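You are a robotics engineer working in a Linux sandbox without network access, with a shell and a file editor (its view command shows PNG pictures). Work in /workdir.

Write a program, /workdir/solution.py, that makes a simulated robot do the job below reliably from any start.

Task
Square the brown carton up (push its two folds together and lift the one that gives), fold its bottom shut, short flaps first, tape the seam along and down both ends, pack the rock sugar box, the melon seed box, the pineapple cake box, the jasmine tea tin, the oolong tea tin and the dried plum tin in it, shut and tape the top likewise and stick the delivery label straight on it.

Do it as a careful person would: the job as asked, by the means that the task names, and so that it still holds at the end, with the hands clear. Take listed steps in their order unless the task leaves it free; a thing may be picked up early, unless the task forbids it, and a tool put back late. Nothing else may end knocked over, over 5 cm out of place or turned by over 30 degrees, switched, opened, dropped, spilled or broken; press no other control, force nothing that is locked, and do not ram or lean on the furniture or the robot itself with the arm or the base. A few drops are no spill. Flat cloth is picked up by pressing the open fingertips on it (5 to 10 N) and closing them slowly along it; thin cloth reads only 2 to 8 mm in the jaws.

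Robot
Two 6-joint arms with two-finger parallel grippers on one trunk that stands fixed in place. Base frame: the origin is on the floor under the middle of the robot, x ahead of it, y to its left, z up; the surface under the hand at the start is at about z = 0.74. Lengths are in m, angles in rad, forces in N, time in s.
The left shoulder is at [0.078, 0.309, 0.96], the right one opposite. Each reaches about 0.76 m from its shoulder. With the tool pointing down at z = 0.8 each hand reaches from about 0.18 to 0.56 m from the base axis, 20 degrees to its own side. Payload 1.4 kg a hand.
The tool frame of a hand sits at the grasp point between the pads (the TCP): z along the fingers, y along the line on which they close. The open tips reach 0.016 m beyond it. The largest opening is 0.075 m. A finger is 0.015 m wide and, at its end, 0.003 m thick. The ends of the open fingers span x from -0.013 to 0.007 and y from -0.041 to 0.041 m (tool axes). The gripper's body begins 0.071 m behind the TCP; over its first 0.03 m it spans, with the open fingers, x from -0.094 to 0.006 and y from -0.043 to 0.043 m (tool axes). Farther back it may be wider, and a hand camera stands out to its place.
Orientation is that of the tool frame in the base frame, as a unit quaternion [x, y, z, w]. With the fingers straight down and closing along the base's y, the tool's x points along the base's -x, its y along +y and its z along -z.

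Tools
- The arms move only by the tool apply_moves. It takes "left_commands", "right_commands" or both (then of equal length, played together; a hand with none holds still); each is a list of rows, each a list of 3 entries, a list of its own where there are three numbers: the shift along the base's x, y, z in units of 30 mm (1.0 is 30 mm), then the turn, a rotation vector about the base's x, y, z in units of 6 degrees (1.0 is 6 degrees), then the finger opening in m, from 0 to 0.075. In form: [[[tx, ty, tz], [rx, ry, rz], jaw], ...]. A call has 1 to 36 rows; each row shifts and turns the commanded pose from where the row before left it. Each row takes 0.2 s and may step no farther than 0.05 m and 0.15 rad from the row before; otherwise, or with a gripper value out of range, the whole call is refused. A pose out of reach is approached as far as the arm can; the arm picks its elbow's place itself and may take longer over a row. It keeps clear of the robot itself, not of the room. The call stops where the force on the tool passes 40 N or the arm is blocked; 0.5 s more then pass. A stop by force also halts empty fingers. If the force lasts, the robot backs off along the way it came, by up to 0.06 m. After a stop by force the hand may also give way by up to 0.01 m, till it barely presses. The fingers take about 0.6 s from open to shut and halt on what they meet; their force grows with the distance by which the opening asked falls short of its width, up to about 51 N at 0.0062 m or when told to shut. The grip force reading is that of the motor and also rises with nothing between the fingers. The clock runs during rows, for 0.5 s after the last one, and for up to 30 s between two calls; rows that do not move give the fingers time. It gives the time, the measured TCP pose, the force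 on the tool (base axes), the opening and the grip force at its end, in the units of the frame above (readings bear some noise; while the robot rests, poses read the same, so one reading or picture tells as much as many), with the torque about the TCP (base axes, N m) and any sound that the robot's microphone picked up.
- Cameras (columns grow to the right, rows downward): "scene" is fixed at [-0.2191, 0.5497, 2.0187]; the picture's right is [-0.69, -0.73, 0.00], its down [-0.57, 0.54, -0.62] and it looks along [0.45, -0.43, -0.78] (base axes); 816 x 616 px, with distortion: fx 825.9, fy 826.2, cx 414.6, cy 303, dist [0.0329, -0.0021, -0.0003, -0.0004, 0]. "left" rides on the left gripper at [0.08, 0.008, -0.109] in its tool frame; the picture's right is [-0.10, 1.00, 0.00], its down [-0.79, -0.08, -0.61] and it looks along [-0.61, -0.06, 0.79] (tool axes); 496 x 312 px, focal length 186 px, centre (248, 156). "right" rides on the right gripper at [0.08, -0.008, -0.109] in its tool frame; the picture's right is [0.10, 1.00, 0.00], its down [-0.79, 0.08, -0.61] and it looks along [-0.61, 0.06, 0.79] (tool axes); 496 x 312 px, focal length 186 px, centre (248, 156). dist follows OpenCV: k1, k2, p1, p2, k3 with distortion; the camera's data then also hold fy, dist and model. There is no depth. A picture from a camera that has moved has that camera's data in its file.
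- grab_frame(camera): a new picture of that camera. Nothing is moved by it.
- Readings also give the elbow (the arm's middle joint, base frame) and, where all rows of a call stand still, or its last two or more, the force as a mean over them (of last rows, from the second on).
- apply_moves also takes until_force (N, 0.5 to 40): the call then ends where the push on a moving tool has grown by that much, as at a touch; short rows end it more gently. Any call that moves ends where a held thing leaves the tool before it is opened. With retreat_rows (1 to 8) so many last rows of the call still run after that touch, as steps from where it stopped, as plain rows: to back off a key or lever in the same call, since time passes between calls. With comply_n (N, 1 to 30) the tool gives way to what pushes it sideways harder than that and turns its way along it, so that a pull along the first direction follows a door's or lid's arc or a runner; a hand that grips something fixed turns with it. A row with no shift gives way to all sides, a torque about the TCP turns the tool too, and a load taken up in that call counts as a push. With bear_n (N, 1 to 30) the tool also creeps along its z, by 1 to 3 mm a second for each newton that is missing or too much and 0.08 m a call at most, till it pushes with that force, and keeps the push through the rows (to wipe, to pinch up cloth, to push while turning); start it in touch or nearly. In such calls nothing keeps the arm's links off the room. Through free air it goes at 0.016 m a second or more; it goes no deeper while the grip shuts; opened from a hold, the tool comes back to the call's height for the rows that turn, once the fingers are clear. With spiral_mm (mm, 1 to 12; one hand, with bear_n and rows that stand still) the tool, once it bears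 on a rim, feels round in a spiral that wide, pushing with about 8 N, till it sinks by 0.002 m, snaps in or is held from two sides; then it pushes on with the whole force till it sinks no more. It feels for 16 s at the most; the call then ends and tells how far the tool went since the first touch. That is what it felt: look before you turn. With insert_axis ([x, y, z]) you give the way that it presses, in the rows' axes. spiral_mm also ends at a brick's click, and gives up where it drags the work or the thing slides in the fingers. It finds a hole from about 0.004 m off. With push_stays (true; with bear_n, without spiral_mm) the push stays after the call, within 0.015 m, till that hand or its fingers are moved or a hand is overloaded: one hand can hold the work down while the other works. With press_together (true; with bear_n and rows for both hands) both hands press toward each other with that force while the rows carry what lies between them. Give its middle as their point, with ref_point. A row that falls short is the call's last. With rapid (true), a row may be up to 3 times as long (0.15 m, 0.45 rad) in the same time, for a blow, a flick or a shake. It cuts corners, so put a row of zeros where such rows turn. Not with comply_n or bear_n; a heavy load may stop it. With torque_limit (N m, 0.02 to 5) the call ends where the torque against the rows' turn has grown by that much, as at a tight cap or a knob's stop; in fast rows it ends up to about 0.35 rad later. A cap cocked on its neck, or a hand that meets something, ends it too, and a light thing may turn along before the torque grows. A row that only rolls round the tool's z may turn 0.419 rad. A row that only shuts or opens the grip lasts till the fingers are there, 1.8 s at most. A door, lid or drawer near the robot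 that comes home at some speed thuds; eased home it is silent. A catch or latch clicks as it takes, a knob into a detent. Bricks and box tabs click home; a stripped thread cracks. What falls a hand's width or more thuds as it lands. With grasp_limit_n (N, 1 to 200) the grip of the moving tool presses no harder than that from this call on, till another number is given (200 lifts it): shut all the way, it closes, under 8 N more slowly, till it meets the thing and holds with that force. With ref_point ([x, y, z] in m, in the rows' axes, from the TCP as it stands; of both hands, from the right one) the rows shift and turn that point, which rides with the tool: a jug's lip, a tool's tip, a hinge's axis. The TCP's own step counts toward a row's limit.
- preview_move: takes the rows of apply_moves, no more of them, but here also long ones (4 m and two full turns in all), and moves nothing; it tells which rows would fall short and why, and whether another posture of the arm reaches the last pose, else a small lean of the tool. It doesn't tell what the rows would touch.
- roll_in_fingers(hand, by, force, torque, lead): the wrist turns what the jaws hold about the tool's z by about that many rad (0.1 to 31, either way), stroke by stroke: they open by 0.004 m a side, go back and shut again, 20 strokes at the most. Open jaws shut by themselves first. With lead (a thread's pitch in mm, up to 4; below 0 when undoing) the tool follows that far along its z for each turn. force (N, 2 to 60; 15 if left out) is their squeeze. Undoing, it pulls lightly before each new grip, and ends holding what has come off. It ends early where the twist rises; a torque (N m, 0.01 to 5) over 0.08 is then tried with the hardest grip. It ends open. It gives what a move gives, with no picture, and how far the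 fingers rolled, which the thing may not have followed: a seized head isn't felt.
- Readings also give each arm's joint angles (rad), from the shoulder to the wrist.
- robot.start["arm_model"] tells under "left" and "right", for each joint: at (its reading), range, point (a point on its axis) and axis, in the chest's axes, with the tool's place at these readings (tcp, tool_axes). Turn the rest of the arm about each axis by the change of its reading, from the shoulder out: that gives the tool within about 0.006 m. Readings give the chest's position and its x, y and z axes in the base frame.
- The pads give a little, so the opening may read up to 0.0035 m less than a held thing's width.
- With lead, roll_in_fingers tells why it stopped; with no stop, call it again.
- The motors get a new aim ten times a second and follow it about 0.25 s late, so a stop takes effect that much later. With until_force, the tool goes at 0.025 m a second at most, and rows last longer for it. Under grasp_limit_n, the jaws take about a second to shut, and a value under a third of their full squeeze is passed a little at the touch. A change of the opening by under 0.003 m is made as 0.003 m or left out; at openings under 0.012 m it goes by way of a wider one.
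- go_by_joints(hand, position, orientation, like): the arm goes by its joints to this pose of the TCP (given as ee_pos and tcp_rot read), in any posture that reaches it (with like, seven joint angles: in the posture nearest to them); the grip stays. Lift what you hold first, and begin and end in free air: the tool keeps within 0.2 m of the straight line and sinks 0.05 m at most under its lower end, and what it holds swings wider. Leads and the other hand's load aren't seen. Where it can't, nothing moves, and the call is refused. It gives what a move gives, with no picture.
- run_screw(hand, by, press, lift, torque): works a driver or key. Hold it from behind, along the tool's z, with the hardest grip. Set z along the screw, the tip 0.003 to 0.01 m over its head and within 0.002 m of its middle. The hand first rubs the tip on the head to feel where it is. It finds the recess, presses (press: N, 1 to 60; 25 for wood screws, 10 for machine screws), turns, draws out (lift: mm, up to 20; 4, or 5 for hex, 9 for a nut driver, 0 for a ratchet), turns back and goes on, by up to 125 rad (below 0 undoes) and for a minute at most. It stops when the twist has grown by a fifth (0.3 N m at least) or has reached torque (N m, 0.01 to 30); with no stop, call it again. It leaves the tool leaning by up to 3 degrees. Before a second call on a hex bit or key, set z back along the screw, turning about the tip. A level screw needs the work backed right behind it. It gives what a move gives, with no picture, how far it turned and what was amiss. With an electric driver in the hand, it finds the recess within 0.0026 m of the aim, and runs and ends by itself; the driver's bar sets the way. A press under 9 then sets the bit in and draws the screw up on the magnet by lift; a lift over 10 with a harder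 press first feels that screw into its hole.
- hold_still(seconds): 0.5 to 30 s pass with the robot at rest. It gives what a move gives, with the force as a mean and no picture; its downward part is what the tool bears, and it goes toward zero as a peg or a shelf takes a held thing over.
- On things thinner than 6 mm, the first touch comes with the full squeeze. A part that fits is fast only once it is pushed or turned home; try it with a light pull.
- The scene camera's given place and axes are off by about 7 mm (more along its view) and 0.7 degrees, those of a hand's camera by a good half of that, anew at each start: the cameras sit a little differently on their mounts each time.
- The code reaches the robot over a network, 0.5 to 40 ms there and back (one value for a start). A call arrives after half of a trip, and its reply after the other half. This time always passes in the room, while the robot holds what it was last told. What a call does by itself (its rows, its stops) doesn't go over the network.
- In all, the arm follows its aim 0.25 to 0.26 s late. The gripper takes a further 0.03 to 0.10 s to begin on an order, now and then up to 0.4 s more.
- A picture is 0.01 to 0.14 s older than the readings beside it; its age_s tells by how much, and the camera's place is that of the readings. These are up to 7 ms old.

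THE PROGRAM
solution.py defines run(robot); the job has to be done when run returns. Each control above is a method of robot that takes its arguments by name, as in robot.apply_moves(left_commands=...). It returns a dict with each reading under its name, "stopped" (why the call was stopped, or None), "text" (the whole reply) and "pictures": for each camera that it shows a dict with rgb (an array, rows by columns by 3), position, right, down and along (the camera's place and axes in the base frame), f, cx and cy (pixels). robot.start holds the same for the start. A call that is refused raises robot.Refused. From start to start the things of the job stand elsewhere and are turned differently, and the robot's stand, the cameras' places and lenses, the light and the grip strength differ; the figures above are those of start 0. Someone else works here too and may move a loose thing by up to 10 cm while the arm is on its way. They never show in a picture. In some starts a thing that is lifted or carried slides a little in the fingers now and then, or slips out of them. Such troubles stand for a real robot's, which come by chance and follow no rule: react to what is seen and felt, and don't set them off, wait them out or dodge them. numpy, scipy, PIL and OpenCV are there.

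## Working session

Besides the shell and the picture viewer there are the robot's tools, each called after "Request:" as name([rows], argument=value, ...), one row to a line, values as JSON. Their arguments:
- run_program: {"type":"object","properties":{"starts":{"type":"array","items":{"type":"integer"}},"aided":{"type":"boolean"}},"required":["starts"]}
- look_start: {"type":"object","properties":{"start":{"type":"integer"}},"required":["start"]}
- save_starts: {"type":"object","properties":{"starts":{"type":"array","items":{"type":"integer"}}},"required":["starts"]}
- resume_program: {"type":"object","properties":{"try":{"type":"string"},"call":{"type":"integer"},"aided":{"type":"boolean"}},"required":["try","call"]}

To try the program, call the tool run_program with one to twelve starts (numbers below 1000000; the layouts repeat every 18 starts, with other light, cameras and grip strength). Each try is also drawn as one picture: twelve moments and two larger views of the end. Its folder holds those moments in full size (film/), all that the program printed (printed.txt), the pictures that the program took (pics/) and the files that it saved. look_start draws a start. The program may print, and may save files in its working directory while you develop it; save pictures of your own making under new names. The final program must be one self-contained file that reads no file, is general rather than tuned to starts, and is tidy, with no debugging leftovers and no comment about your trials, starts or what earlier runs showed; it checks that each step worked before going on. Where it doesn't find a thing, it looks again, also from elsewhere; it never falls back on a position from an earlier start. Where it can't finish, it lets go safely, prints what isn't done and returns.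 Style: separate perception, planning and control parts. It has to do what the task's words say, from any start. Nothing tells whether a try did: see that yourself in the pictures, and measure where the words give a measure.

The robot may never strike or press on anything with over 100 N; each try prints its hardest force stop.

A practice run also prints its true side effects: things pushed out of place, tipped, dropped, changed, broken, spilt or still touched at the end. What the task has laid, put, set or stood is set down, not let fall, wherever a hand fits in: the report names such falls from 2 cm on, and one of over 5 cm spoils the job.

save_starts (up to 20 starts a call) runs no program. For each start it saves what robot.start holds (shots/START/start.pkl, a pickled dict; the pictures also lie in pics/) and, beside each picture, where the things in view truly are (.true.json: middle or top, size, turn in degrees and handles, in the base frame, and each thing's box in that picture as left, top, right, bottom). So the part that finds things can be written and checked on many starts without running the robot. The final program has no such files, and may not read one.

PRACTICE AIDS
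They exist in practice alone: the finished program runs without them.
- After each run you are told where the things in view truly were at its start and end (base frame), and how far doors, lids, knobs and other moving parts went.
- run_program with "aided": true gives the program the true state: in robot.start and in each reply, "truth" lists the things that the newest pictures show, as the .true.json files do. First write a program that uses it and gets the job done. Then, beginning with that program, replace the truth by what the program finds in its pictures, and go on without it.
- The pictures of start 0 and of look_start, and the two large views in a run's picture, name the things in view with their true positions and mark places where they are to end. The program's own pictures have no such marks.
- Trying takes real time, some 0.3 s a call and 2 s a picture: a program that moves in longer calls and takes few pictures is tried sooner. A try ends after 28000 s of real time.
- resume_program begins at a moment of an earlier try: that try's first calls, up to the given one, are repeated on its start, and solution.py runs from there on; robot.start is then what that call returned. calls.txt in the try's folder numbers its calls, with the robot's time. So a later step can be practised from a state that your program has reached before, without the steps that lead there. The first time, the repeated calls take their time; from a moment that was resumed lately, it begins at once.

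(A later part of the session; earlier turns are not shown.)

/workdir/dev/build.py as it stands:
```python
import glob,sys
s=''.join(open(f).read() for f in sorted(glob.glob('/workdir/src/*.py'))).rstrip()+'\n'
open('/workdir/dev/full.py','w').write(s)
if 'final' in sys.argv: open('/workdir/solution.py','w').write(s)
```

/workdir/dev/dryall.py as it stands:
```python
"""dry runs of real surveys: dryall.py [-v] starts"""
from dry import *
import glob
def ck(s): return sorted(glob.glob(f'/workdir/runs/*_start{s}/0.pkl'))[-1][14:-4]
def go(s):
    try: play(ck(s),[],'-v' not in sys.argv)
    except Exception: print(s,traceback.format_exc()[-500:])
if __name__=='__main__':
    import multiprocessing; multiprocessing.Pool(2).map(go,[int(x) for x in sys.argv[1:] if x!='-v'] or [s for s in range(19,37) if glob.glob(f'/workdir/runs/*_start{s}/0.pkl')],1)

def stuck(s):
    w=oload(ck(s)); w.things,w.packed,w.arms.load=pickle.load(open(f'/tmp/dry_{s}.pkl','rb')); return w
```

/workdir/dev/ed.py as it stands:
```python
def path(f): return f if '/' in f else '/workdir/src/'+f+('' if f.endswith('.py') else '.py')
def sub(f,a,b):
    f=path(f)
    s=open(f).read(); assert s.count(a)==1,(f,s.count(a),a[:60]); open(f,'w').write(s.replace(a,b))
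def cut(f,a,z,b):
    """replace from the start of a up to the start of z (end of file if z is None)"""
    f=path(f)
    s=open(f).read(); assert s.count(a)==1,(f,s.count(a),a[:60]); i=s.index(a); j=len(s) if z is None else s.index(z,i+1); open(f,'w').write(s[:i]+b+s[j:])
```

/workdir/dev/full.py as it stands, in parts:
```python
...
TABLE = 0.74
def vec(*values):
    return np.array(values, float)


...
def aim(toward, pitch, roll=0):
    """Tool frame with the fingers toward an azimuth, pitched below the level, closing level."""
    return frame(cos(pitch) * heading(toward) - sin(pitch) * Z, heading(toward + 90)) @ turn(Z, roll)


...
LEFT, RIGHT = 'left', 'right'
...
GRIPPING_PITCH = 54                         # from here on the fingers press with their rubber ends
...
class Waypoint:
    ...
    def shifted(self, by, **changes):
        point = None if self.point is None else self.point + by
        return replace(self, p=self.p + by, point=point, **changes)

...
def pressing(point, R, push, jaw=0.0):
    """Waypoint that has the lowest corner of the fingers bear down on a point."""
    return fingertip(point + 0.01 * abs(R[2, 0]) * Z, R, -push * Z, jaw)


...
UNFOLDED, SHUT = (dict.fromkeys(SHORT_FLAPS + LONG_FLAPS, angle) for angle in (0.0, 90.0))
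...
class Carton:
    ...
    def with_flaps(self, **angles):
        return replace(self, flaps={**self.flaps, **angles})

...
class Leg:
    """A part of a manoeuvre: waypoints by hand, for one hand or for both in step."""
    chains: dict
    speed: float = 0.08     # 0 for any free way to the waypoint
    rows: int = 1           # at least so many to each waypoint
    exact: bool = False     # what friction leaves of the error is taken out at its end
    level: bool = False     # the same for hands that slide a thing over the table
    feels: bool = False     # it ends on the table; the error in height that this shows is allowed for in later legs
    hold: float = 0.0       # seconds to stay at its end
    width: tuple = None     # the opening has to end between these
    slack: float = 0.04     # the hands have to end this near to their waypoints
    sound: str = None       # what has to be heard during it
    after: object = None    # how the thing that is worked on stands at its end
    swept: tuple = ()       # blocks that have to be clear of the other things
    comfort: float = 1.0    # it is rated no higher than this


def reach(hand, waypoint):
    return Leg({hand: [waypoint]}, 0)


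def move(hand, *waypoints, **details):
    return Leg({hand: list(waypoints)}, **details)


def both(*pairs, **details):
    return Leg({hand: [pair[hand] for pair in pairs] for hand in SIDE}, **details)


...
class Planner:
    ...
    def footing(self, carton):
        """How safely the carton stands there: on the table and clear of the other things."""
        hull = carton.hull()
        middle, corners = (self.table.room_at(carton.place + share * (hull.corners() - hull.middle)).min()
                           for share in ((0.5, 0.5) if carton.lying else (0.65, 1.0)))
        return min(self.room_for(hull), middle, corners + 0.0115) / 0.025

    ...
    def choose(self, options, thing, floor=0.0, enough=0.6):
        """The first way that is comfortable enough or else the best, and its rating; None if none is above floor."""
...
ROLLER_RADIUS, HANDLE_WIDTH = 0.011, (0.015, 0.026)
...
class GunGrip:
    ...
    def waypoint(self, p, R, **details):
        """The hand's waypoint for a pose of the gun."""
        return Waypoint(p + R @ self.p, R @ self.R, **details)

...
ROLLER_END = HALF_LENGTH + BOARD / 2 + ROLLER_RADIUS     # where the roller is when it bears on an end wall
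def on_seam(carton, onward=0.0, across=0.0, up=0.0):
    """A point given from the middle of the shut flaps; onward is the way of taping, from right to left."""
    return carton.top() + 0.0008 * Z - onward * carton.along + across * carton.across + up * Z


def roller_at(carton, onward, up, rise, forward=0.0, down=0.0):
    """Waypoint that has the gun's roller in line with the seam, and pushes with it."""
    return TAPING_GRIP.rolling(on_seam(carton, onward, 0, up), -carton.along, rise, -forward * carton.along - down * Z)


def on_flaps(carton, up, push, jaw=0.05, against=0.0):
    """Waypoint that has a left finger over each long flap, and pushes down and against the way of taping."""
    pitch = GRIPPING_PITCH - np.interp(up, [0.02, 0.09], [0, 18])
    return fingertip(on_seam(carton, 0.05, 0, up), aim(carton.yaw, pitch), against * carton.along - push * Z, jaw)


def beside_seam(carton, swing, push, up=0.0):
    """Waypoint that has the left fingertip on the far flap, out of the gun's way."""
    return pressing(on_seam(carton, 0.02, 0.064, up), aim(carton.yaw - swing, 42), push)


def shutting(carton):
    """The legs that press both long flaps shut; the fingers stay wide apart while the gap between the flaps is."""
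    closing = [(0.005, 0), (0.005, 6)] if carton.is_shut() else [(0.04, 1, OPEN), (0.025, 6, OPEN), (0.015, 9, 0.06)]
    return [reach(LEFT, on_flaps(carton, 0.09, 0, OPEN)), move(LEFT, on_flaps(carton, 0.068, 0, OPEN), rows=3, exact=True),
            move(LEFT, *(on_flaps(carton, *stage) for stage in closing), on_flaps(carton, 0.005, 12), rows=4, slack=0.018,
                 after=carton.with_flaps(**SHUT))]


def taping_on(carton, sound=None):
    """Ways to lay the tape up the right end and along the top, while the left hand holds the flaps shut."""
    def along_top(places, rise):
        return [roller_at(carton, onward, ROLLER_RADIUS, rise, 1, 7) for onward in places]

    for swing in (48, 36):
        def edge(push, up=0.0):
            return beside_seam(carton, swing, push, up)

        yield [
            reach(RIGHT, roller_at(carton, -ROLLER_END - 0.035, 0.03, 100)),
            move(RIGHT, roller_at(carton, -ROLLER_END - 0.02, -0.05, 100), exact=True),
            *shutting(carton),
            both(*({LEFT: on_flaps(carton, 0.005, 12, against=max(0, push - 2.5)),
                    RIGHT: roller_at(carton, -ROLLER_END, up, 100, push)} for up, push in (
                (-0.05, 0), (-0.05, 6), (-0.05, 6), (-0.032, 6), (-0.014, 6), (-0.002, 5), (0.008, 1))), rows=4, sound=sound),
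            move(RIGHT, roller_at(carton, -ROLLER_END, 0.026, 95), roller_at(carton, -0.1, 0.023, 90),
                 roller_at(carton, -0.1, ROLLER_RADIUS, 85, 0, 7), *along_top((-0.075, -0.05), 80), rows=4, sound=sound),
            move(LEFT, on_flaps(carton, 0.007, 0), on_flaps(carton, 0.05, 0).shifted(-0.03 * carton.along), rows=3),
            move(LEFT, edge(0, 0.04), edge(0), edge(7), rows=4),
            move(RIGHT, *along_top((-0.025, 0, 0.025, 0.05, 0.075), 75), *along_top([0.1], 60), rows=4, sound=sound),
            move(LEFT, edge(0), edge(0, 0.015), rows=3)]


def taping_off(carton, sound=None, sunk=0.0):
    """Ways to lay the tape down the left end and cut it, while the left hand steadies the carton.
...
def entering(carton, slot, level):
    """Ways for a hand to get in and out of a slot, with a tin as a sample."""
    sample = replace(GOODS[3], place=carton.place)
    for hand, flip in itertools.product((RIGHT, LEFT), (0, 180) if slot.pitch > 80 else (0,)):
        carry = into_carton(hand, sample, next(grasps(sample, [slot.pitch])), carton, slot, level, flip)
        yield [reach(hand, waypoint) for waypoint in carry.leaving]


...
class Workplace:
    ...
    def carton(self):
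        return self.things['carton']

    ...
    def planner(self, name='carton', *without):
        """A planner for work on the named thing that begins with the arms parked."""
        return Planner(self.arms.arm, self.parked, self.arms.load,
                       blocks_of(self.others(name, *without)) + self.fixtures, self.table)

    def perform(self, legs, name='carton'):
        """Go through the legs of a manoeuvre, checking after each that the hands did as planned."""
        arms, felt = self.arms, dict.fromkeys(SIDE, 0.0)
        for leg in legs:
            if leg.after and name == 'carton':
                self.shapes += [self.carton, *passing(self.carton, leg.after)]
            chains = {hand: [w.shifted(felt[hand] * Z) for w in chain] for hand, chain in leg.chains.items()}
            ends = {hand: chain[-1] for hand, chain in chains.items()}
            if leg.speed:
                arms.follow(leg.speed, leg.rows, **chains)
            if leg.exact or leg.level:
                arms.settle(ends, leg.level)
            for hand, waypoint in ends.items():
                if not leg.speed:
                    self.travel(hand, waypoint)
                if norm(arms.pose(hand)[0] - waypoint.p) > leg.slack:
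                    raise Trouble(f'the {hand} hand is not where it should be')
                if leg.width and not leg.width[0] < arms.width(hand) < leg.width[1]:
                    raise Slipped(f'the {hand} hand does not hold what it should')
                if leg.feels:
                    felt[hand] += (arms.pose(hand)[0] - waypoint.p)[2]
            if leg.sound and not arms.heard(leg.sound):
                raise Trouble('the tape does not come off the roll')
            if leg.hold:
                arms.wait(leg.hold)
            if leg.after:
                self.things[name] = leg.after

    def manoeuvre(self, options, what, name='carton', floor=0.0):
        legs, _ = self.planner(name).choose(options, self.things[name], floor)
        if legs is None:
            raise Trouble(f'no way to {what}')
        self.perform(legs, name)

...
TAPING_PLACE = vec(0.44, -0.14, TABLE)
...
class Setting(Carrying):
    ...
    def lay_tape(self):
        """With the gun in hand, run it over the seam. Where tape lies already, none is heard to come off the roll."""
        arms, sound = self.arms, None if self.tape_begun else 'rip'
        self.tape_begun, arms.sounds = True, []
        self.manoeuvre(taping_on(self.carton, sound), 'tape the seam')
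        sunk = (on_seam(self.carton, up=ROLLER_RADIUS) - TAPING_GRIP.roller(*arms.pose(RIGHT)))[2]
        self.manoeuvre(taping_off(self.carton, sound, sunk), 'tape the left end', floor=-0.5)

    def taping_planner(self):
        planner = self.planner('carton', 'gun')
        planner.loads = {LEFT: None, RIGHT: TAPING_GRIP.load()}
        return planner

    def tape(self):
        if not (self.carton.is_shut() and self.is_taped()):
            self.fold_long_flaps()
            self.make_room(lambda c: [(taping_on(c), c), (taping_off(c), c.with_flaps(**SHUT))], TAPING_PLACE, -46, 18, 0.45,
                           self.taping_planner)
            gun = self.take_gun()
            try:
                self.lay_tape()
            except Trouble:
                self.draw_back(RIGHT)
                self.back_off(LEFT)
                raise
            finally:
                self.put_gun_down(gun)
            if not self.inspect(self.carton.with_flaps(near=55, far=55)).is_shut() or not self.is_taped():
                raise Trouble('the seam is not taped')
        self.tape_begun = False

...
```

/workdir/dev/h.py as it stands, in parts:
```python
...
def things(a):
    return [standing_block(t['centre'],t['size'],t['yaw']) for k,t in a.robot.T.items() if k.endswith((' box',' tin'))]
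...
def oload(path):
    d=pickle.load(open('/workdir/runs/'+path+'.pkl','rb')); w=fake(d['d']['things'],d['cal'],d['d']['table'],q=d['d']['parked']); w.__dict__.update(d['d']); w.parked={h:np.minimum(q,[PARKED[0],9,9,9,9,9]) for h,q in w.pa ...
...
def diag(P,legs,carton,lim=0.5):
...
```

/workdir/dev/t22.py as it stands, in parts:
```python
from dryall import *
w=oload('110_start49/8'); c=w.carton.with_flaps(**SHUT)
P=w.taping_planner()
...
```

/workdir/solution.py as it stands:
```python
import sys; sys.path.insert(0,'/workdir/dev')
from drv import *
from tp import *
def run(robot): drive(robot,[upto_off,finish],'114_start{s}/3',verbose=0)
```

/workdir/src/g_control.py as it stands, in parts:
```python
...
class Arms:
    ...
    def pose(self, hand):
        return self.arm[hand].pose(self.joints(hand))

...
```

```bash
cd /workdir && python3 - <<'EOF'
import sys; sys.path.insert(0,'dev')
from ed import *
cut('f3_tape',"def beside_seam(","def shutting(","")
cut('f3_tape',"def taping_on(",None,'''def taping(carton, sound=None):
    """Ways to lay the tape up the right end, along the top and down the left end, and to cut it.

    The left hand holds the flaps shut and steadies the carton. The soft arm can't keep the roller bearing round an
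    edge, so the roller is lifted over each; it feels the height of the top before it goes down the left end.
    """
    def along_top(places, rise, forward=1, down=7):
        return [roller_at(carton, onward, ROLLER_RADIUS, rise, forward, down) for onward in places]

    def at_end(beyond, up, rise, back=0.0):
        return roller_at(carton, ROLLER_END + beyond, up, rise, -back)

    beginning = [
        reach(RIGHT, roller_at(carton, -ROLLER_END - 0.035, 0.03, 100)),
        move(RIGHT, roller_at(carton, -ROLLER_END - 0.02, -0.05, 100), exact=True),
        *shutting(carton),
        both(*({LEFT: on_flaps(carton, 0.005, 12, against=max(0, push - 2.5)),
                RIGHT: roller_at(carton, -ROLLER_END, up, 100, push)} for up, push in (
            (-0.05, 0), (-0.05, 6), (-0.05, 6), (-0.032, 6), (-0.014, 6), (-0.002, 5), (0.008, 1))), rows=4, sound=sound),
        move(RIGHT, roller_at(carton, -ROLLER_END, 0.026, 95), roller_at(carton, -0.1, 0.023, 90),
             *along_top([-0.1], 85, 0), *along_top((-0.075, -0.05), 80), rows=4, sound=sound),
        move(LEFT, on_flaps(carton, 0.007, 0), on_flaps(carton, 0.05, 0).shifted(-0.03 * carton.along), rows=3)]
    for swing, low in itertools.product((48, 36, 60), (30, 38)):
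        def aside(push, up=0.0):
            return pressing(on_seam(carton, 0.02, 0.064, up), aim(carton.yaw - min(swing, 48), 42), push)

        def brace(push, up=0.0, against=0.0):
            spot = pressing(on_seam(carton, 0.03, 0.049, up), aim(carton.yaw - swing, GRIPPING_PITCH - 200 * up), push)
            return replace(spot, force=spot.force - against * carton.along)

        stages = [{LEFT: brace(12, 0, 0.4 * push), RIGHT: at_end(0, up, low, push)}
                  for up, push in ((-0.015, 2.5), (-0.016, 5.8), (-0.029, 5.8), (-0.044, 5.8), (-0.058, 5.8))]
        yield [
            *beginning, move(LEFT, aside(0, 0.04), aside(0), aside(7), rows=4),
            move(RIGHT, *along_top((-0.025, 0, 0.025, 0.05), 75), *along_top([0.07], 62), *along_top([0.082], 45, 0, 6),
                 rows=4, sound=sound, feels=True),
            move(RIGHT, *along_top([0.101], 45, 0.5, 5.5), at_end(-0.016, 0.018, 43), at_end(0.026, 0.022, low),
                 at_end(0.024, -0.016, low), rows=4),
            move(LEFT, aside(0), aside(0, 0.015), brace(0, 0.015), brace(0), brace(12), rows=3),
            both(*stages[:2], rows=4, slack=0.025), both(*stages[2:], rows=4, slack=0.025, sound=sound),
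            move(RIGHT, *(at_end(0, -0.058, rise, 4) for rise in (44, 50, 55, 60)), rows=4),
            both({LEFT: brace(12), RIGHT: at_end(0.025, -0.052, 52)}, rows=4),
            move(LEFT, brace(0), brace(0, 0.04).shifted(0.025 * carton.across), rows=3)]


''')
sub('h_work',"                    felt[hand] += (arms.pose(hand)[0] - waypoint.p)[2]","                    p, R = arms.pose(hand)\n                    felt[hand] += (p + R @ waypoint.R.T @ (waypoint.point - waypoint.p) - waypoint.point)[2]")
sub('f0_plan',"# it ends on the table; the error in height that this shows is allowed for in later legs","# it ends bearing down; the error in height that this shows is allowed for in later legs")
cut('i_setup',"        arms, sound = self.arms, None if self.tape_begun","    def taping_planner",'''        sound = None if self.tape_begun else 'rip'
        self.tape_begun, self.arms.sounds = True, []
        self.manoeuvre(taping(self.carton, sound), 'tape the seam', floor=-0.3)

''')
sub('i_setup',"lambda c: [(taping_on(c), c), (taping_off(c), c.with_flaps(**SHUT))], TAPING_PLACE, -46, 18, 0.45,\n                           self.taping_planner)","lambda c: [(taping(c), c)], TAPING_PLACE, -46, 18, 0.45, self.taping_planner)")
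EOF
grep -n "feels" src/*.py | cut -c1-150; python3 dev/build.py; cd dev; cat > t21.py <<'EOF'
from dryall import *
for ck_ in ('110_start49/8','110_start49/4'):
    w=oload(ck_); c=w.carton; w.things={k:v for k,v in w.things.items() if k in('carton','gun')}
    P=w.taping_planner(); c=c.with_flaps(near=45,far=45); print(ck_)
    ys=(-0.22,-0.19,-0.16,-0.13,-0.10,-0.07); print('    ',*['%5.2f'%y for y in ys])
    for yaw in (-55,-46,-37):
        print('yaw',yaw)
        for x in (0.41,0.43,0.45,0.47,0.49):
            f=lambda c:P.choose(taping(c),c,-0.5)[1]
            print(x,' '.join('%5.1f'%f(replace(c,place=vec(x,y,TABLE),yaw=yaw)) for y in ys))
EOF
OMP_NUM_THREADS=1 python3 t21.py
```

```text
src/f0_plan.py:17:    feels: bool = False     # it ends bearing down; the error in height that this shows is allowed for in later legs
src/f1_carton.py:118:            starting = [move(RIGHT, touching, rows=4, feels=True),
src/f3_tape.py:109:    edge, so the roller is lifted over each; it feels the height of the top before it goes down the left end.
src/f3_tape.py:140:                 rows=4, sound=sound, feels=True),
src/h_work.py:71:                if leg.feels:
110_start49/8
     -0.22 -0.19 -0.16 -0.13 -0.10 -0.07
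yaw -55
0.41  -0.5  -0.5  -0.5  -0.5  -0.5  -0.5
0.43  -0.5   0.3   0.3   0.2  -0.2  -0.3
0.45  -0.5  -0.4   0.2   0.2  -0.2  -0.4
0.47  -0.5  -0.5  -0.3  -0.3  -0.3  -0.5
0.49  -0.5  -0.5  -0.5  -0.5  -0.5  -0.5
yaw -46
0.41  -0.5  -0.5  -0.5  -0.5  -0.5  -0.5
0.43  -0.5  -0.5  -0.5  -0.5  -0.5  -0.5
0.45   0.2   0.2   0.2   0.2   0.2   0.2
0.47  -0.3   0.3   0.3   0.6   0.3   0.2
0.49  -0.5  -0.2   0.4   0.3   0.3   0.2
yaw -37
0.41  -0.5  -0.5  -0.5  -0.5  -0.5  -0.5
0.43  -0.5  -0.5  -0.5  -0.5  -0.5  -0.5
0.45  -0.5  -0.5  -0.5  -0.5  -0.5  -0.5
0.47  -0.5  -0.3   0.1   0.1   0.1   0.1
0.49  -0.5  -0.4   0.1   0.1   0.6   0.6
110_start49/4
     -0.22 -0.19 -0.16 -0.13 -0.10 -0.07
yaw -55
0.41  -0.5  -0.5  -0.2  -0.5  -0.5  -0.5
0.43  -0.5  -0.5  -0.5  -0.5  -0.5  -0.5
0.45  -0.5  -0.5  -0.5  -0.5  -0.5  -0.5
0.47  -0.5  -0.5  -0.5  -0.5  -0.5  -0.5
0.49  -0.5  -0.5  -0.5  -0.5  -0.5  -0.5
yaw -46
0.41   0.2   0.4   0.6   0.8   0.7   0.3
0.43  -0.1   0.5   0.6   0.8   0.6   0.2
0.45  -0.5   0.0   0.6   0.6   0.3   0.1
0.47  -0.5  -0.5  -0.3   0.6  -0.2  -0.5
0.49  -0.5  -0.5  -0.5  -0.5  -0.2  -0.5
yaw -37
0.41  -0.2   0.1   0.3   0.5   0.5   0.2
0.43  -0.1   0.1   0.3   0.5   0.7   0.8
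0.45  -0.3   0.2   0.4   0.5   0.8   0.8
0.47  -0.5  -0.3   0.0   0.3   0.5   0.7
0.49  -0.5  -0.5  -0.5  -0.2  -0.0   0.1
```

```bash
cd /workdir/dev && export OMP_NUM_THREADS=1 && cat > t28.py <<'EOF'
from dryall import *
for ck_ in ('114_start59/trouble','114_start60/5','114_start65/5','114_start54/5'):
    w=oload(ck_); c=w.carton; print(ck_,c.place,round(c.yaw),round(c.shear,1),np.round(list(c.flaps.values()),1))
    c=replace(c,place=vec(0.41,-0.19,TABLE),yaw=-12); P=w.planner(); print(' foot',round(P.footing(c),2))
    for slot in SLOTS:
        legs,r=P.choose(entering(c,slot,FLOOR+0.04*(slot.below is not None)),c,-2); print('  ',slot.along,slot.side,slot.below,round(r,2))
        if r<0.1: diag(P,legs,c,0.1)
EOF
python3 t28.py; grep -n "def blocks_of" -A12 ../src/c_things.py; grep -n "class Carton" -A75 ../src/c_things.py | sed -n '1,80p'
```

```text
114_start59/trouble [ 0.404 -0.194  0.74 ] -13 92.2 [ 4.9  0.5 -0.7 -1. ]
 foot 0.84
   0.072 1 None 0.31
   0.072 -1 None 0.31
   0.01 1 None -0.14
 leg 0 rightc 0.00 #0 block 1 [ 0.3  -0.17  0.88] ball 32/44
 leg 1 rightc -0.14 #0 block 1 [ 0.3  -0.17  0.88] ball 32/44
   0.01 -1 None -0.12
 leg 0 rightc -0.00 #0 block 1 [ 0.3  -0.17  0.88] ball 32/44
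 leg 1 rightc -0.12 #0 block 1 [ 0.3  -0.17  0.88] ball 32/44
   0.072 1 0 0.33
   0.072 -1 1 0.32
114_start60/5 [ 0.374 -0.139  0.74 ] -89 91.0 [ 2.2 -0.5  1.  -1.6]
 foot 0.84
   0.072 1 None 0.31
   0.072 -1 None 0.31
   0.01 1 None 0.05
 leg 1 rightc 0.05 #0 block 1 [ 0.3  -0.17  0.88] ball 32/44
   0.01 -1 None 0.06
 leg 1 rightc 0.06 #0 block 1 [ 0.3  -0.17  0.88] ball 32/44
   0.072 1 0 0.34
   0.072 -1 1 0.28
114_start65/5 [ 0.37  -0.141  0.74 ] -88 90.1 [ 2.8 -1.  -0.  -2.2]
 foot 0.32
   0.072 1 None 0.31
   0.072 -1 None 0.31
   0.01 1 None 0.01
 leg 0 rightc 0.08 #0 block 1 [ 0.3  -0.17  0.88] ball 32/44
 leg 1 rightc 0.01 #0 block 1 [ 0.3  -0.17  0.88] ball 32/44
   0.01 -1 None 0.01
 leg 0 rightc 0.08 #0 block 1 [ 0.3  -0.17  0.88] ball 32/44
 leg 1 rightc 0.01 #0 block 1 [ 0.3  -0.17  0.88] ball 32/44
   0.072 1 0 0.34
   0.072 -1 1 0.31
114_start54/5 [ 0.375 -0.138  0.74 ] -88 90.6 [-2.   0.2 -1.   1.4]
 foot 1.19
   0.072 1 None 0.3
   0.072 -1 None 0.31
   0.01 1 None 0.27
   0.01 -1 None 0.26
   0.072 1 0 0.27
   0.072 -1 1 0.33
57:def blocks_of(things):
58-    return [solid.block() for solid in solids_of(things)]
59-
60-
61-@dataclass
62-class Good:
63-    """One of the goods: place is under its middle, and its first size lies along yaw."""
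64-    name: str
65-    colour: str
66-    size: tuple
67-    is_round: bool
68-    place: np.ndarray = None
69-    yaw: float = 0.0
100:class Carton:
101-    """The carton, with its length along yaw (to the robot's right) and place under its middle.
102-
103-    The flaps are those of the end that is worked on: it is up, or toward the robot where the carton
104-    lies. The other end is taped shut or has its flaps straight. Shear is 90 where it is square.
105-    """
106-    place: np.ndarray
107-    yaw: float
108-    lying: bool = False
109-    taped: bool = False
110-    shear: float = 90.0
111-    flaps: dict = field(default_factory=UNFOLDED.copy)
112-
113-    @property
114-    def along(self):
115-        return heading(self.yaw)
116-
117-    @property
118-    def across(self):
119-        return heading(self.yaw + 90)
120-
121-    def point(self, along=0.0, across=0.0, up=0.0):
122-        return self.place + along * self.along + across * self.across + up * Z
123-
124-    def axes(self):
125-        """Its length, its width and the way to the end that is worked on."""
126-        return np.column_stack([self.along, Z, -self.across] if self.lying else [self.along, self.across, Z])
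127-
128-    def middle(self):
129-        if self.lying:
130-            return self.point(up=HALF_WIDTH * sin(self.shear) + BOARD / 2)
131-        return self.point(up=LONG_HINGE + (BOARD / 2 if self.taped else FLAP))
132-
133-    def is_shut(self):
134-        return bool(min(self.flaps.values()) > 72)
135-
136-    def balance(self):
137-        """The centre of mass of the empty carton."""
138-        return self.middle() + 0.014 * (self.taped - self.is_shut()) * self.axes()[:, 2]
139-
140-    def top(self):
141-        """The middle of the seam once the upper flaps are shut."""
142-        return self.middle() + (LONG_HINGE + BOARD / 2) * Z
143-
144-    def tape_spots(self):
145-        """For the top and for each end: points that the tape has to cover, and the way that they face."""
146-        parts = [(self.top() + np.linspace(-0.1, 0.1, 9)[:, None] * self.along, Z)]
147-        for out in (self.along, -self.along):
148-            parts.append((self.top() + (HALF_LENGTH + BOARD / 2) * out - np.linspace(0.012, 0.04, 5)[:, None] * Z, out))
149-        return parts
150-
151-    def wall(self, side):
152-        """The middle of a wall, the way along it and the way inward."""
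153-        length, width, end = self.axes().T
154-        slant = cos(self.shear) * length + sin(self.shear) * width
155-        offset, way = {NEAR: (-HALF_WIDTH * slant, length), FAR: (HALF_WIDTH * slant, -length),
156-                       LEFT: (-HALF_LENGTH * length, -slant), RIGHT: (HALF_LENGTH * length, slant)}[side]
157-        return self.middle() + offset, way, np.cross(end, way)
158-
159-    def hinge(self, side):
160-        """The middle of a flap's crease, the way along it and the way inward."""
161-        middle, way, inward = self.wall(side)
162-        return middle + (LONG_HINGE if side in LONG_FLAPS else SHORT_HINGE) * self.axes()[:, 2], way, inward
163-
164-    def hull(self):
165-        upper = FLAP * cos(min(90, *self.flaps.values()))
166-        lower = 0 if self.taped else FLAP
167-        half = vec(HALF_LENGTH + HALF_WIDTH * abs(cos(self.shear)), HALF_WIDTH, LONG_HINGE + (upper + lower) / 2)
168-        return Block(self.middle() + (upper - lower) / 2 * self.axes()[:, 2], half + BOARD / 2, self.axes())
169-
170-    def flattened(self):
171-        """The lying carton pressed flat about its left fold."""
172-        return FlatCarton(self.point(FlatCarton.size[0] / 2 - HALF_LENGTH - HALF_WIDTH * cos(self.shear)), self.yaw)
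173-
174-    def with_flaps(self, **angles):
175-        return replace(self, flaps={**self.flaps, **angles})
```

```bash
cd /workdir; wc -l src/*; cat dev/go.sh; cat dev/drv.py; cat src/k_job.py
```

```text
   125 src/a_geometry.py
   201 src/b_arm.py
   266 src/c_things.py
   294 src/d_vision.py
   335 src/d_wfind.py
   212 src/e_travel.py
   145 src/f0_plan.py
   220 src/f1_carton.py
   101 src/f2_flaps.py
   149 src/f3_tape.py
   162 src/f5_goods.py
    68 src/f6_label.py
   207 src/g_control.py
   238 src/h_work.py
    91 src/h_work2.py
   142 src/i_setup.py
    35 src/j_pack.py
    92 src/k_job.py
  3083 total
#!/bin/bash
# go.sh "python args of drive"  -> writes solution.py
cd /workdir; python3 dev/build.py
cat > solution.py <<F
import sys; sys.path.insert(0,'/workdir/dev')
from drv import *
$2
def run(robot): drive(robot,$1)
F
python3 -c "import solution"
"""drive the job's steps with checkpoints"""
from h import *
from cal import errs
def tstate(w):
    t=w.arms.robot.T; c=t.get('brown carton')
    if not c: return ''
    g=lambda n:t.get('brown carton '+n,{}).get('now',-1)
    return f"{np.round(np.array(c['centre'])*1e3).astype(int)} y{c['yaw']:.0f} t{c['tilt']} sh{g('left wall'):.0f} "+' '.join(e[0].upper()+''.join(f" {g(s+' '+e+' flap'):.0f}" for s in('left','right','front','back')) for e in('bottom','top'))
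def belief(c):
    return f"{np.round(c.wall(NEAR)[0]*1e3).astype(int) if isinstance(c,Carton) else np.round((c.place-0.075*heading(c.yaw))*1e3).astype(int)} y{c.yaw:.0f} sh{c.shear:.0f} "+(' '.join(f'{v:.0f}' for v in c.flaps.values()) if isinstance(c,Carton) else '')
def instrument(w,verbose):
    perform,inspect=w.perform,w.inspect
    def p(legs,name='carton'):
        at=[0,legs[0]]
        def each():
            for i,leg in enumerate(legs):
                at[:]=i,leg; yield leg
                if verbose and leg.speed and (verbose>1 or leg.after or leg.sound or leg.feels): print('  ',i,tstate(w),*[f"{h[0]} e{((w.arms.pose(h)[0]-c[-1].p)*1e3).round().astype(int)} F{w.arms.force(h).round().astype(int)}" for h,c in leg.chains.items()])
        try: perform(each(),name)
        except Trouble: i,leg=at; print('   at leg',i,'of',len(legs),tstate(w),*[((w.arms.pose(h)[0]-c[-1].p)*1e3).round() for h,c in leg.chains.items()],*[w.arms.width(h) for h in leg.chains]); raise
    def ins(*a,**k):
        c=inspect(*a,**k)
        if verbose: print('   saw',belief(c),'| true',tstate(w))
        return c
    w.perform,w.inspect=p,ins
    cal=full.calibrate
    def c(shots,things,touches=()):
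        r=cal(shots,things,touches)
        if touches:
            f=lambda arm:np.round([1e3*(lowest_of_tips(*arm[h].pose(q))-TABLE) for h,q in touches],1)
            print('   touches',''.join(h[0] for h,q in touches),f(w.arms.arm),'->',f(r[0].arm),'\n   before',errs(things,w.arms.robot.T))
            pickle.dump(([replace(s,view=replace(s.view,rgb=s.view.rgb.astype(np.float16))) for s in shots],things,touches,w.arms.robot.T),open('cal.pkl','wb'))
        return r
    full.calibrate=c
def save(w,name):
    keep={k:w.__dict__.pop(k) for k in ('perform','inspect','recover')}
    import io,contextlib
    with contextlib.redirect_stdout(io.StringIO()): wsave(w,name)
    w.__dict__.update(keep)
ALL='survey square_up stand_up fold_short_flaps tape turn_over pack fold_short_flaps tape put_gun_home stick_label let_go'.split()
def where(e): return ' < '.join(f'{f.name}:{f.lineno}' for f in traceback.extract_tb(e.__traceback__)[:0:-1] if 'full' in f.filename and f.name not in ('attempt','_play','follow','_call'))
def drive(robot,steps,start=None,verbose=1,tries=1,quiet=False):
    """steps: a list, or the index in ALL to go on from. Checkpoints are named by index then."""
    import contextlib
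    if start and '{s}' in start: start=start.format(s=__import__('os').getcwd().split('start')[-1])
    w=wload(robot,start) if start else Job(Rec(robot)); watch(w); instrument(w,verbose)
    todo=[(str(i),s) for i,s in enumerate(ALL)][steps:] if isinstance(steps,int) else [((s if isinstance(s,str) else s.__name__).replace(' ','_'),s) for s in steps]
    log=open('log.txt','w',buffering=1) if quiet else sys.stdout; end='DONE'; again=[]
    recover=w.recover
    def rec():
        again.append(w.arms.robot.n); print('   recover at call',w.arms.robot.n,tstate(w)); recover()
    w.recover=rec
    with contextlib.redirect_stdout(log):
      try:
        for name,step in todo:
            t0=time.process_time()
            if isinstance(step,str): n,*a=step.split(); w.attempt(getattr(w,n),*a,tries=tries)
            else: step(w,w.arms)
            save(w,name)
            print(name,step if isinstance(step,str) else '','call',w.arms.robot.n,f'cpu {time.process_time()-t0:.0f}',errs(w.things,w.arms.robot.T) if step=='survey' else tstate(w))
      except Trouble as e: end=f'TROUBLE in {name} {e} | {where(e)} call {w.arms.robot.n}'; save(w,'trouble')
      except Exception: end=''.join(traceback.format_exc().splitlines(True)[-4:])[-500:]+f' call {w.arms.robot.n}'; save(w,'trouble')
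      finally: dump(w)
      if quiet: print(end)
    print(end,'recovered at',again)
# ======================================================================================
# The job: the label, and the whole
# ======================================================================================

class Job(Packing):
    def label_planner(self):
        """A planner that keeps the carton off the label, but lets the fingers come near it."""
        planner, feeder = self.planner(), self.things['feeder']
        planner.blocks = blocks_of([*self.others('carton', 'feeder'), replace(feeder, loaded=False)]) + self.fixtures
        return planner

    def place_for_label(self):
        """Put the carton where the label can be laid on it; returns the hand and its roll that take the label there."""
        feeder = self.things['feeder']
        for hand, roll in ((RIGHT, -90), (RIGHT, 90), (LEFT, -90), (LEFT, 90)):
            def work(carton):
                return [(taking_label(feeder, hand, roll), carton), (laying_label(carton, feeder, hand, roll), carton)]

            if self.planner('feeder', 'carton').choose(taking_label(feeder, hand, roll), feeder, 0.15)[0]:
                with contextlib.suppress(NoRoom):
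                    self.make_room(work, vec(0.39, -0.1 - 0.12 * SIDE[hand], TABLE), -90 + 28 * SIDE[hand], 28, 0.3,
                                   self.label_planner)
                    return hand, roll
        raise Trouble('no way to bring the label to the carton')

    def lay_label(self):
        self.find('feeder', RIGHT)
        self.park()
        hand, roll = self.place_for_label()
        feeder = self.find('feeder', hand)
        self.park()
        self.manoeuvre(taking_label(feeder, hand, roll), 'take the label', 'feeder')
        self.things['feeder'] = replace(feeder, loaded=False)
        legs, _ = self.planner().choose(laying_label(self.carton, feeder, hand, roll), self.carton, -0.5)
        if legs is None:
            raise Trouble('no way to lay the label')
        self.perform(legs[:1])
        if (colour_share(self.eyes.look(SCENE), feeder.label().top_spots(), 'white', self.others()) or 0) > 0.7:
            raise Trouble('the label is still on the feeder')
        self.perform(legs[1:])

    def see_label(self):
        views = []
        for view in self.views_of(self.carton.tape_spots()[0][0]):
            views.append(view)
            label = find_label(self.carton, views)
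            if label is not None:
                return label
        raise Trouble('the label is not to be seen on the carton')

    def stick_label(self):
        feeder = self.things['feeder']
        if feeder.loaded or self.is_there(feeder.label()):
            self.things['feeder'] = replace(feeder, loaded=True)
            self.lay_label()
        self.manoeuvre(smoothing(self.see_label()), 'rub the label down')
        carton = self.inspect()
        label = self.see_label()
        over = np.abs((label.solids()[0].block().corners() - carton.place) @ carton.axes()).max(axis=0)
        if abs(wrap(label.yaw - carton.yaw, 180)) > 8 or over[0] > HALF_LENGTH + 0.005 or over[1] > HALF_WIDTH + 0.005:
            print('The label does not lie quite straight on the top.')

    def let_go(self):
        """Draw both hands back and park them, as far as that can be done."""
        for hand in SIDE:
            with contextlib.suppress(Trouble):
                self.back_off(hand)
        for hand in SIDE:
            with contextlib.suppress(Trouble):
                self.park(hand)


def run(robot):
    job = Job(robot)
    steps = [('find the things', job.survey),
             ('square the carton up', job.square_up),
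             ('stand it bottom up', job.stand_up),
             ('fold the short bottom flaps', job.fold_short_flaps),
             ('shut and tape the bottom', job.tape),
             ('turn the carton over', job.turn_over),
             ('pack the goods', job.pack),
             ('fold the short top flaps', job.fold_short_flaps),
             ('shut and tape the top', job.tape),
             ('put the tape gun back', job.put_gun_home),
             ('stick the label on', job.stick_label)]
    for done, (_, step) in enumerate(steps):
        try:
            job.attempt(step)
        except Trouble as trouble:
            print(f'Stopped: {trouble}. Not done: ' + ', '.join(what for what, _ in steps[done:]) + '.')
            break
    job.let_go()
```

```bash
cd /workdir; cat src/j_pack.py; cat src/f5_goods.py
```

```text
# ======================================================================================
# The job: packing
# ======================================================================================

class Packing(Setting):
    def place_for_packing(self):
        def work(carton):
            return [(entering(carton, slot, FLOOR + 0.04 * (slot.below is not None)), carton) for slot in SLOTS]

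        self.make_room(work, vec(0.41, -0.19, TABLE), -12, 24, 0.3)

    def next_carry(self):
        """The next good's way into its slot or, if none has one, to a spot from where it has."""
        slot = SLOTS[len(self.packed)]
        level = FLOOR if slot.below is None else FLOOR + self.packed[slot.below].size[2]
        planner = PackingPlanner(self.space, self.carton, slot, level)
        goods = self.loose_goods()
        for kinds in slot.kinds:
            fitting = [good for good in goods if good.is_round in kinds]
            carry = max(map(planner.direct, fitting), key=lambda pair: pair[1], default=[None])[0] or next(
                filter(None, (planner.by_way_of(good, self.free_spots(good, vec(0.38, 0, TABLE), 0.06)) for good in fitting)), None)
            if carry:
                return carry
        raise Trouble('no way to pack the ' + ' or the '.join(good.name for good in goods))

    def pack(self):
        self.attempt(self.place_for_packing)
        for _ in range(4 * len(GOODS)):
            if len(self.packed) < len(GOODS):
                self.attempt(self.make_carry, self.next_carry)
        if len(self.packed) < len(GOODS):
            raise Trouble('the goods are not all packed')
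        self.attempt(self.inspect)


# ======================================================================================
# Planning: the goods
# ======================================================================================

FLOOR = TABLE + 2 * BOARD + 0.001           # of the taped carton
GOOD_WEIGHT = 0.6
PADS = vec(-0.003, 0, 0.006)                # where the fingers hold a good, in the tool frame


@dataclass
class Slot:
    """A place in the carton, the pitch at which a hand fits there, and the earlier slot that it stands on.

    The kinds tell, best first, whether tins (True) or boxes (False) are to go there.
    """
    along: float
    side: int
    pitch: float
    kinds: tuple
    below: int = None


# The left end stays empty, so that its flap can be bent in far enough to stay down.
SLOTS = [*(Slot(0.072, side, 42, ({True},)) for side in (1, -1)),
         *(Slot(0.01, side, 83, ({False}, {True})) for side in (1, -1)),
         *(Slot(0.072, side, 42, ({True, False},), below) for below, side in enumerate((1, -1)))]


@dataclass
class Carry:
    """How one hand takes a good, sets it down and leaves it, and how the good then stands."""
    hand: str
    good: Good
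    taking: list
    setting: list
    leaving: list
    result: Good
    packs: bool = False


def width_across(good, grasp):
    return good.size[int(abs(grasp.R[:, 1] @ heading(good.yaw)) < 0.7)]


def grasps(good, pitches, spins=(90, 270)):
    """Ways to take a good by its upper half, each a waypoint above it and one at it.

    At a low pitch the hand's camera comes near the table, and the fingers don't get as deep.
    """
    for spin, pitch in itertools.product(range(0, 360, 15) if good.is_round else spins, pitches):
        R = aim(good.yaw + spin, pitch)
        depth = min(0.011, good.size[2] + (R @ (CAMERA - PADS))[2] - 0.014)
        grasp = Waypoint(good.place + (good.size[2] - depth) * Z - R @ PADS, R)
        grasp.jaw = min(OPEN, width_across(good, grasp) + 0.02 + 0.01 * bool(spin % 90 and not good.is_round))
        if depth > 0.004:
            yield [grasp.shifted(0.06 * Z), grasp]


def held(good, grasp):
    """A good as the load of the hand that has taken it."""
    solid = good.solids()[0].moved(grasp.R.T, -grasp.R.T @ grasp.p)
    corners = solid.middle + solid.shape.corners[::1 + 2 * good.is_round] @ solid.axes.T
    return Load(GOOD_WEIGHT, solid.middle, np.vstack([np.column_stack([corners, 0 * corners[:, 0]]), [*solid.middle, 0.02]]))


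def lowered(load, R, point, level):
    """The waypoint with the pads over a point and the load's lowest corner at a level."""
    return Waypoint(at_height(point - R @ PADS, level - (load.balls[:-1, :3] @ R[2]).min()), R)


def into_carton(hand, good, taking, carton, slot, level, flip):
    """The hand is almost as wide as the carton: it goes in along the middle, then leans to one side."""
    load, jaw = held(good, taking[-1]), width_across(good, taking[-1]) + 0.006
    R = aim(carton.yaw + flip, slot.pitch)
    leaning = R @ turn(X, -15 * slot.side * cos(flip))
    down = [lowered(load, R, carton.point(slot.along), carton.top()[2] + FLAP + 0.025),
            lowered(load, R, carton.point(slot.along), level + 0.055),
            lowered(load, leaning, carton.point(slot.along, 0.028 * slot.side), level + 0.046),
            lowered(load, leaning, carton.point(slot.along, 0.032 * slot.side), level)]
    out = [down[3], down[3].shifted(0.03 * Z - 0.008 * slot.side * carton.across), down[1], down[0]]
    result = replace(good, place=at_height(carton.point(slot.along, 0.038 * slot.side), level), yaw=carton.yaw + 90)
    return Carry(hand, good, taking, down, [replace(w, jaw=jaw) for w in out], result, True)


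def entering(carton, slot, level):
    """Ways for a hand to get in and out of a slot, with a tin as a sample."""
    sample = replace(GOODS[3], place=carton.place)
    for hand, flip in itertools.product((RIGHT, LEFT), (0, 180) if slot.pitch > 80 else (0,)):
        carry = into_carton(hand, sample, next(grasps(sample, [slot.pitch])), carton, slot, level, flip)
        yield [reach(hand, waypoint) for waypoint in carry.leaving]


def onto_table(hand, good, taking, result):
    down = [replace(riding(w, good, result), jaw=0) for w in taking]
    return Carry(hand, good, taking, down, [replace(w, jaw=taking[0].jaw) for w in down[::-1]], result)


def is_handy(space, good, pitch):
    return any(merit(space, taking[::-1], True) > 0.4 for taking in grasps(good, [pitch]))


def carrying(spaces, good, spots, suits):
    """A way to carry a good to the first of the spots where it then stands as suits; None if there is none."""
    if good.is_round:
        good = replace(good, yaw=azimuth(min((good.place - arm_base(hand) for hand in SIDE), key=norm)))
    spins = [side + skew for skew in (0, 14, -14) for side in (90, 270, 0, 180)]
    takings = [(min(0.4, merit(spaces[hand], taking[::-1], True)) - taking[1].jaw, hand, taking) for hand in SIDE
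               for taking in grasps(good, (85, 100, 70, 58, 48, 42, 37, 33, 30, 27), spins)]
    least = max(-0.03, max(option[0] for option in takings) - 0.15)
    takings = sorted((option for option in takings if option[0] > least), key=lambda option: -option[0])[:30]
    for spot in spots if takings else ():
        results = [replace(good, place=spot, yaw=yaw) for yaw in range(0, 360, 30)]
        for result in results * suits(results[0]) if good.is_round else filter(suits, results):
            for rating, hand, taking in takings:
                carry = onto_table(hand, good, taking, result)
                if merit(spaces[hand], carry.leaving, True) > rating:
                    return carry
    return None


class PackingPlanner:
    """Finds the next move toward filling a slot. space(hand, *without) tells what is in a hand's way."""

    def __init__(self, space, carton, slot, level):
        self.space, self.carton, self.slot, self.level = space, carton, slot, level
        self.entries = []
        for legs in entering(carton, slot, level):
            hand, way = next(iter(legs[0].chains)), [w for leg in legs for (w,) in leg.chains.values()]
            if merit(space(hand, *NAMES[3:]), way, True) > 0:
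                self.entries.append((hand, 180 * int(way[-1].R[:, 1] @ carton.across < 0)))

    def direct(self, good):
        """The best way to put a good straight into the slot, and its score; None if there is none."""
        top, best = 0.1, None
        for hand, flip in self.entries:
            space = self.space(hand, good.name)
            for tilt in (0, 7, -7, -13):
                for taking in grasps(good, [self.slot.pitch + tilt]) if top < 0.5 - abs(tilt) / 80 else ():
                    score = min(0.5, merit(space, taking[::-1], True)) - abs(tilt) / 80
                    if score > top:
                        top, best = score, into_carton(hand, good, taking, self.carton, self.slot, self.level, flip)
        return best, top

    def by_way_of(self, good, spots):
        """A way to set a good down on one of the spots, from where it can go straight into the slot."""
        spaces = {hand: self.space(hand, good.name) for hand in SIDE}
        return carrying(spaces, good, spots,
                        lambda result: any(is_handy(spaces[hand], result, self.slot.pitch) for hand, _ in self.entries))


def off_the_work(place):
    """How far a good at a place is outside the part of the table where the carton is worked on."""
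    return place[1] - np.interp(place[0], (0.3, 0.37, 0.47, 0.56, 0.62), (0.1, 0.055, 0.055, -0.01, -0.15))


def clearing(spaces, good, spots):
    """A way to set a good down out of the way, and if possible where the right hand can take it for packing."""
    spots = [spot for spot in spots if off_the_work(spot) > 0.025 and spot[1] > 0.03]
    pitch = SLOTS[0 if good.is_round else 2].pitch
    return (carrying(spaces, good, spots, lambda result: is_handy(spaces[RIGHT], result, pitch))
            or carrying(spaces, good, spots, lambda result: True))
```

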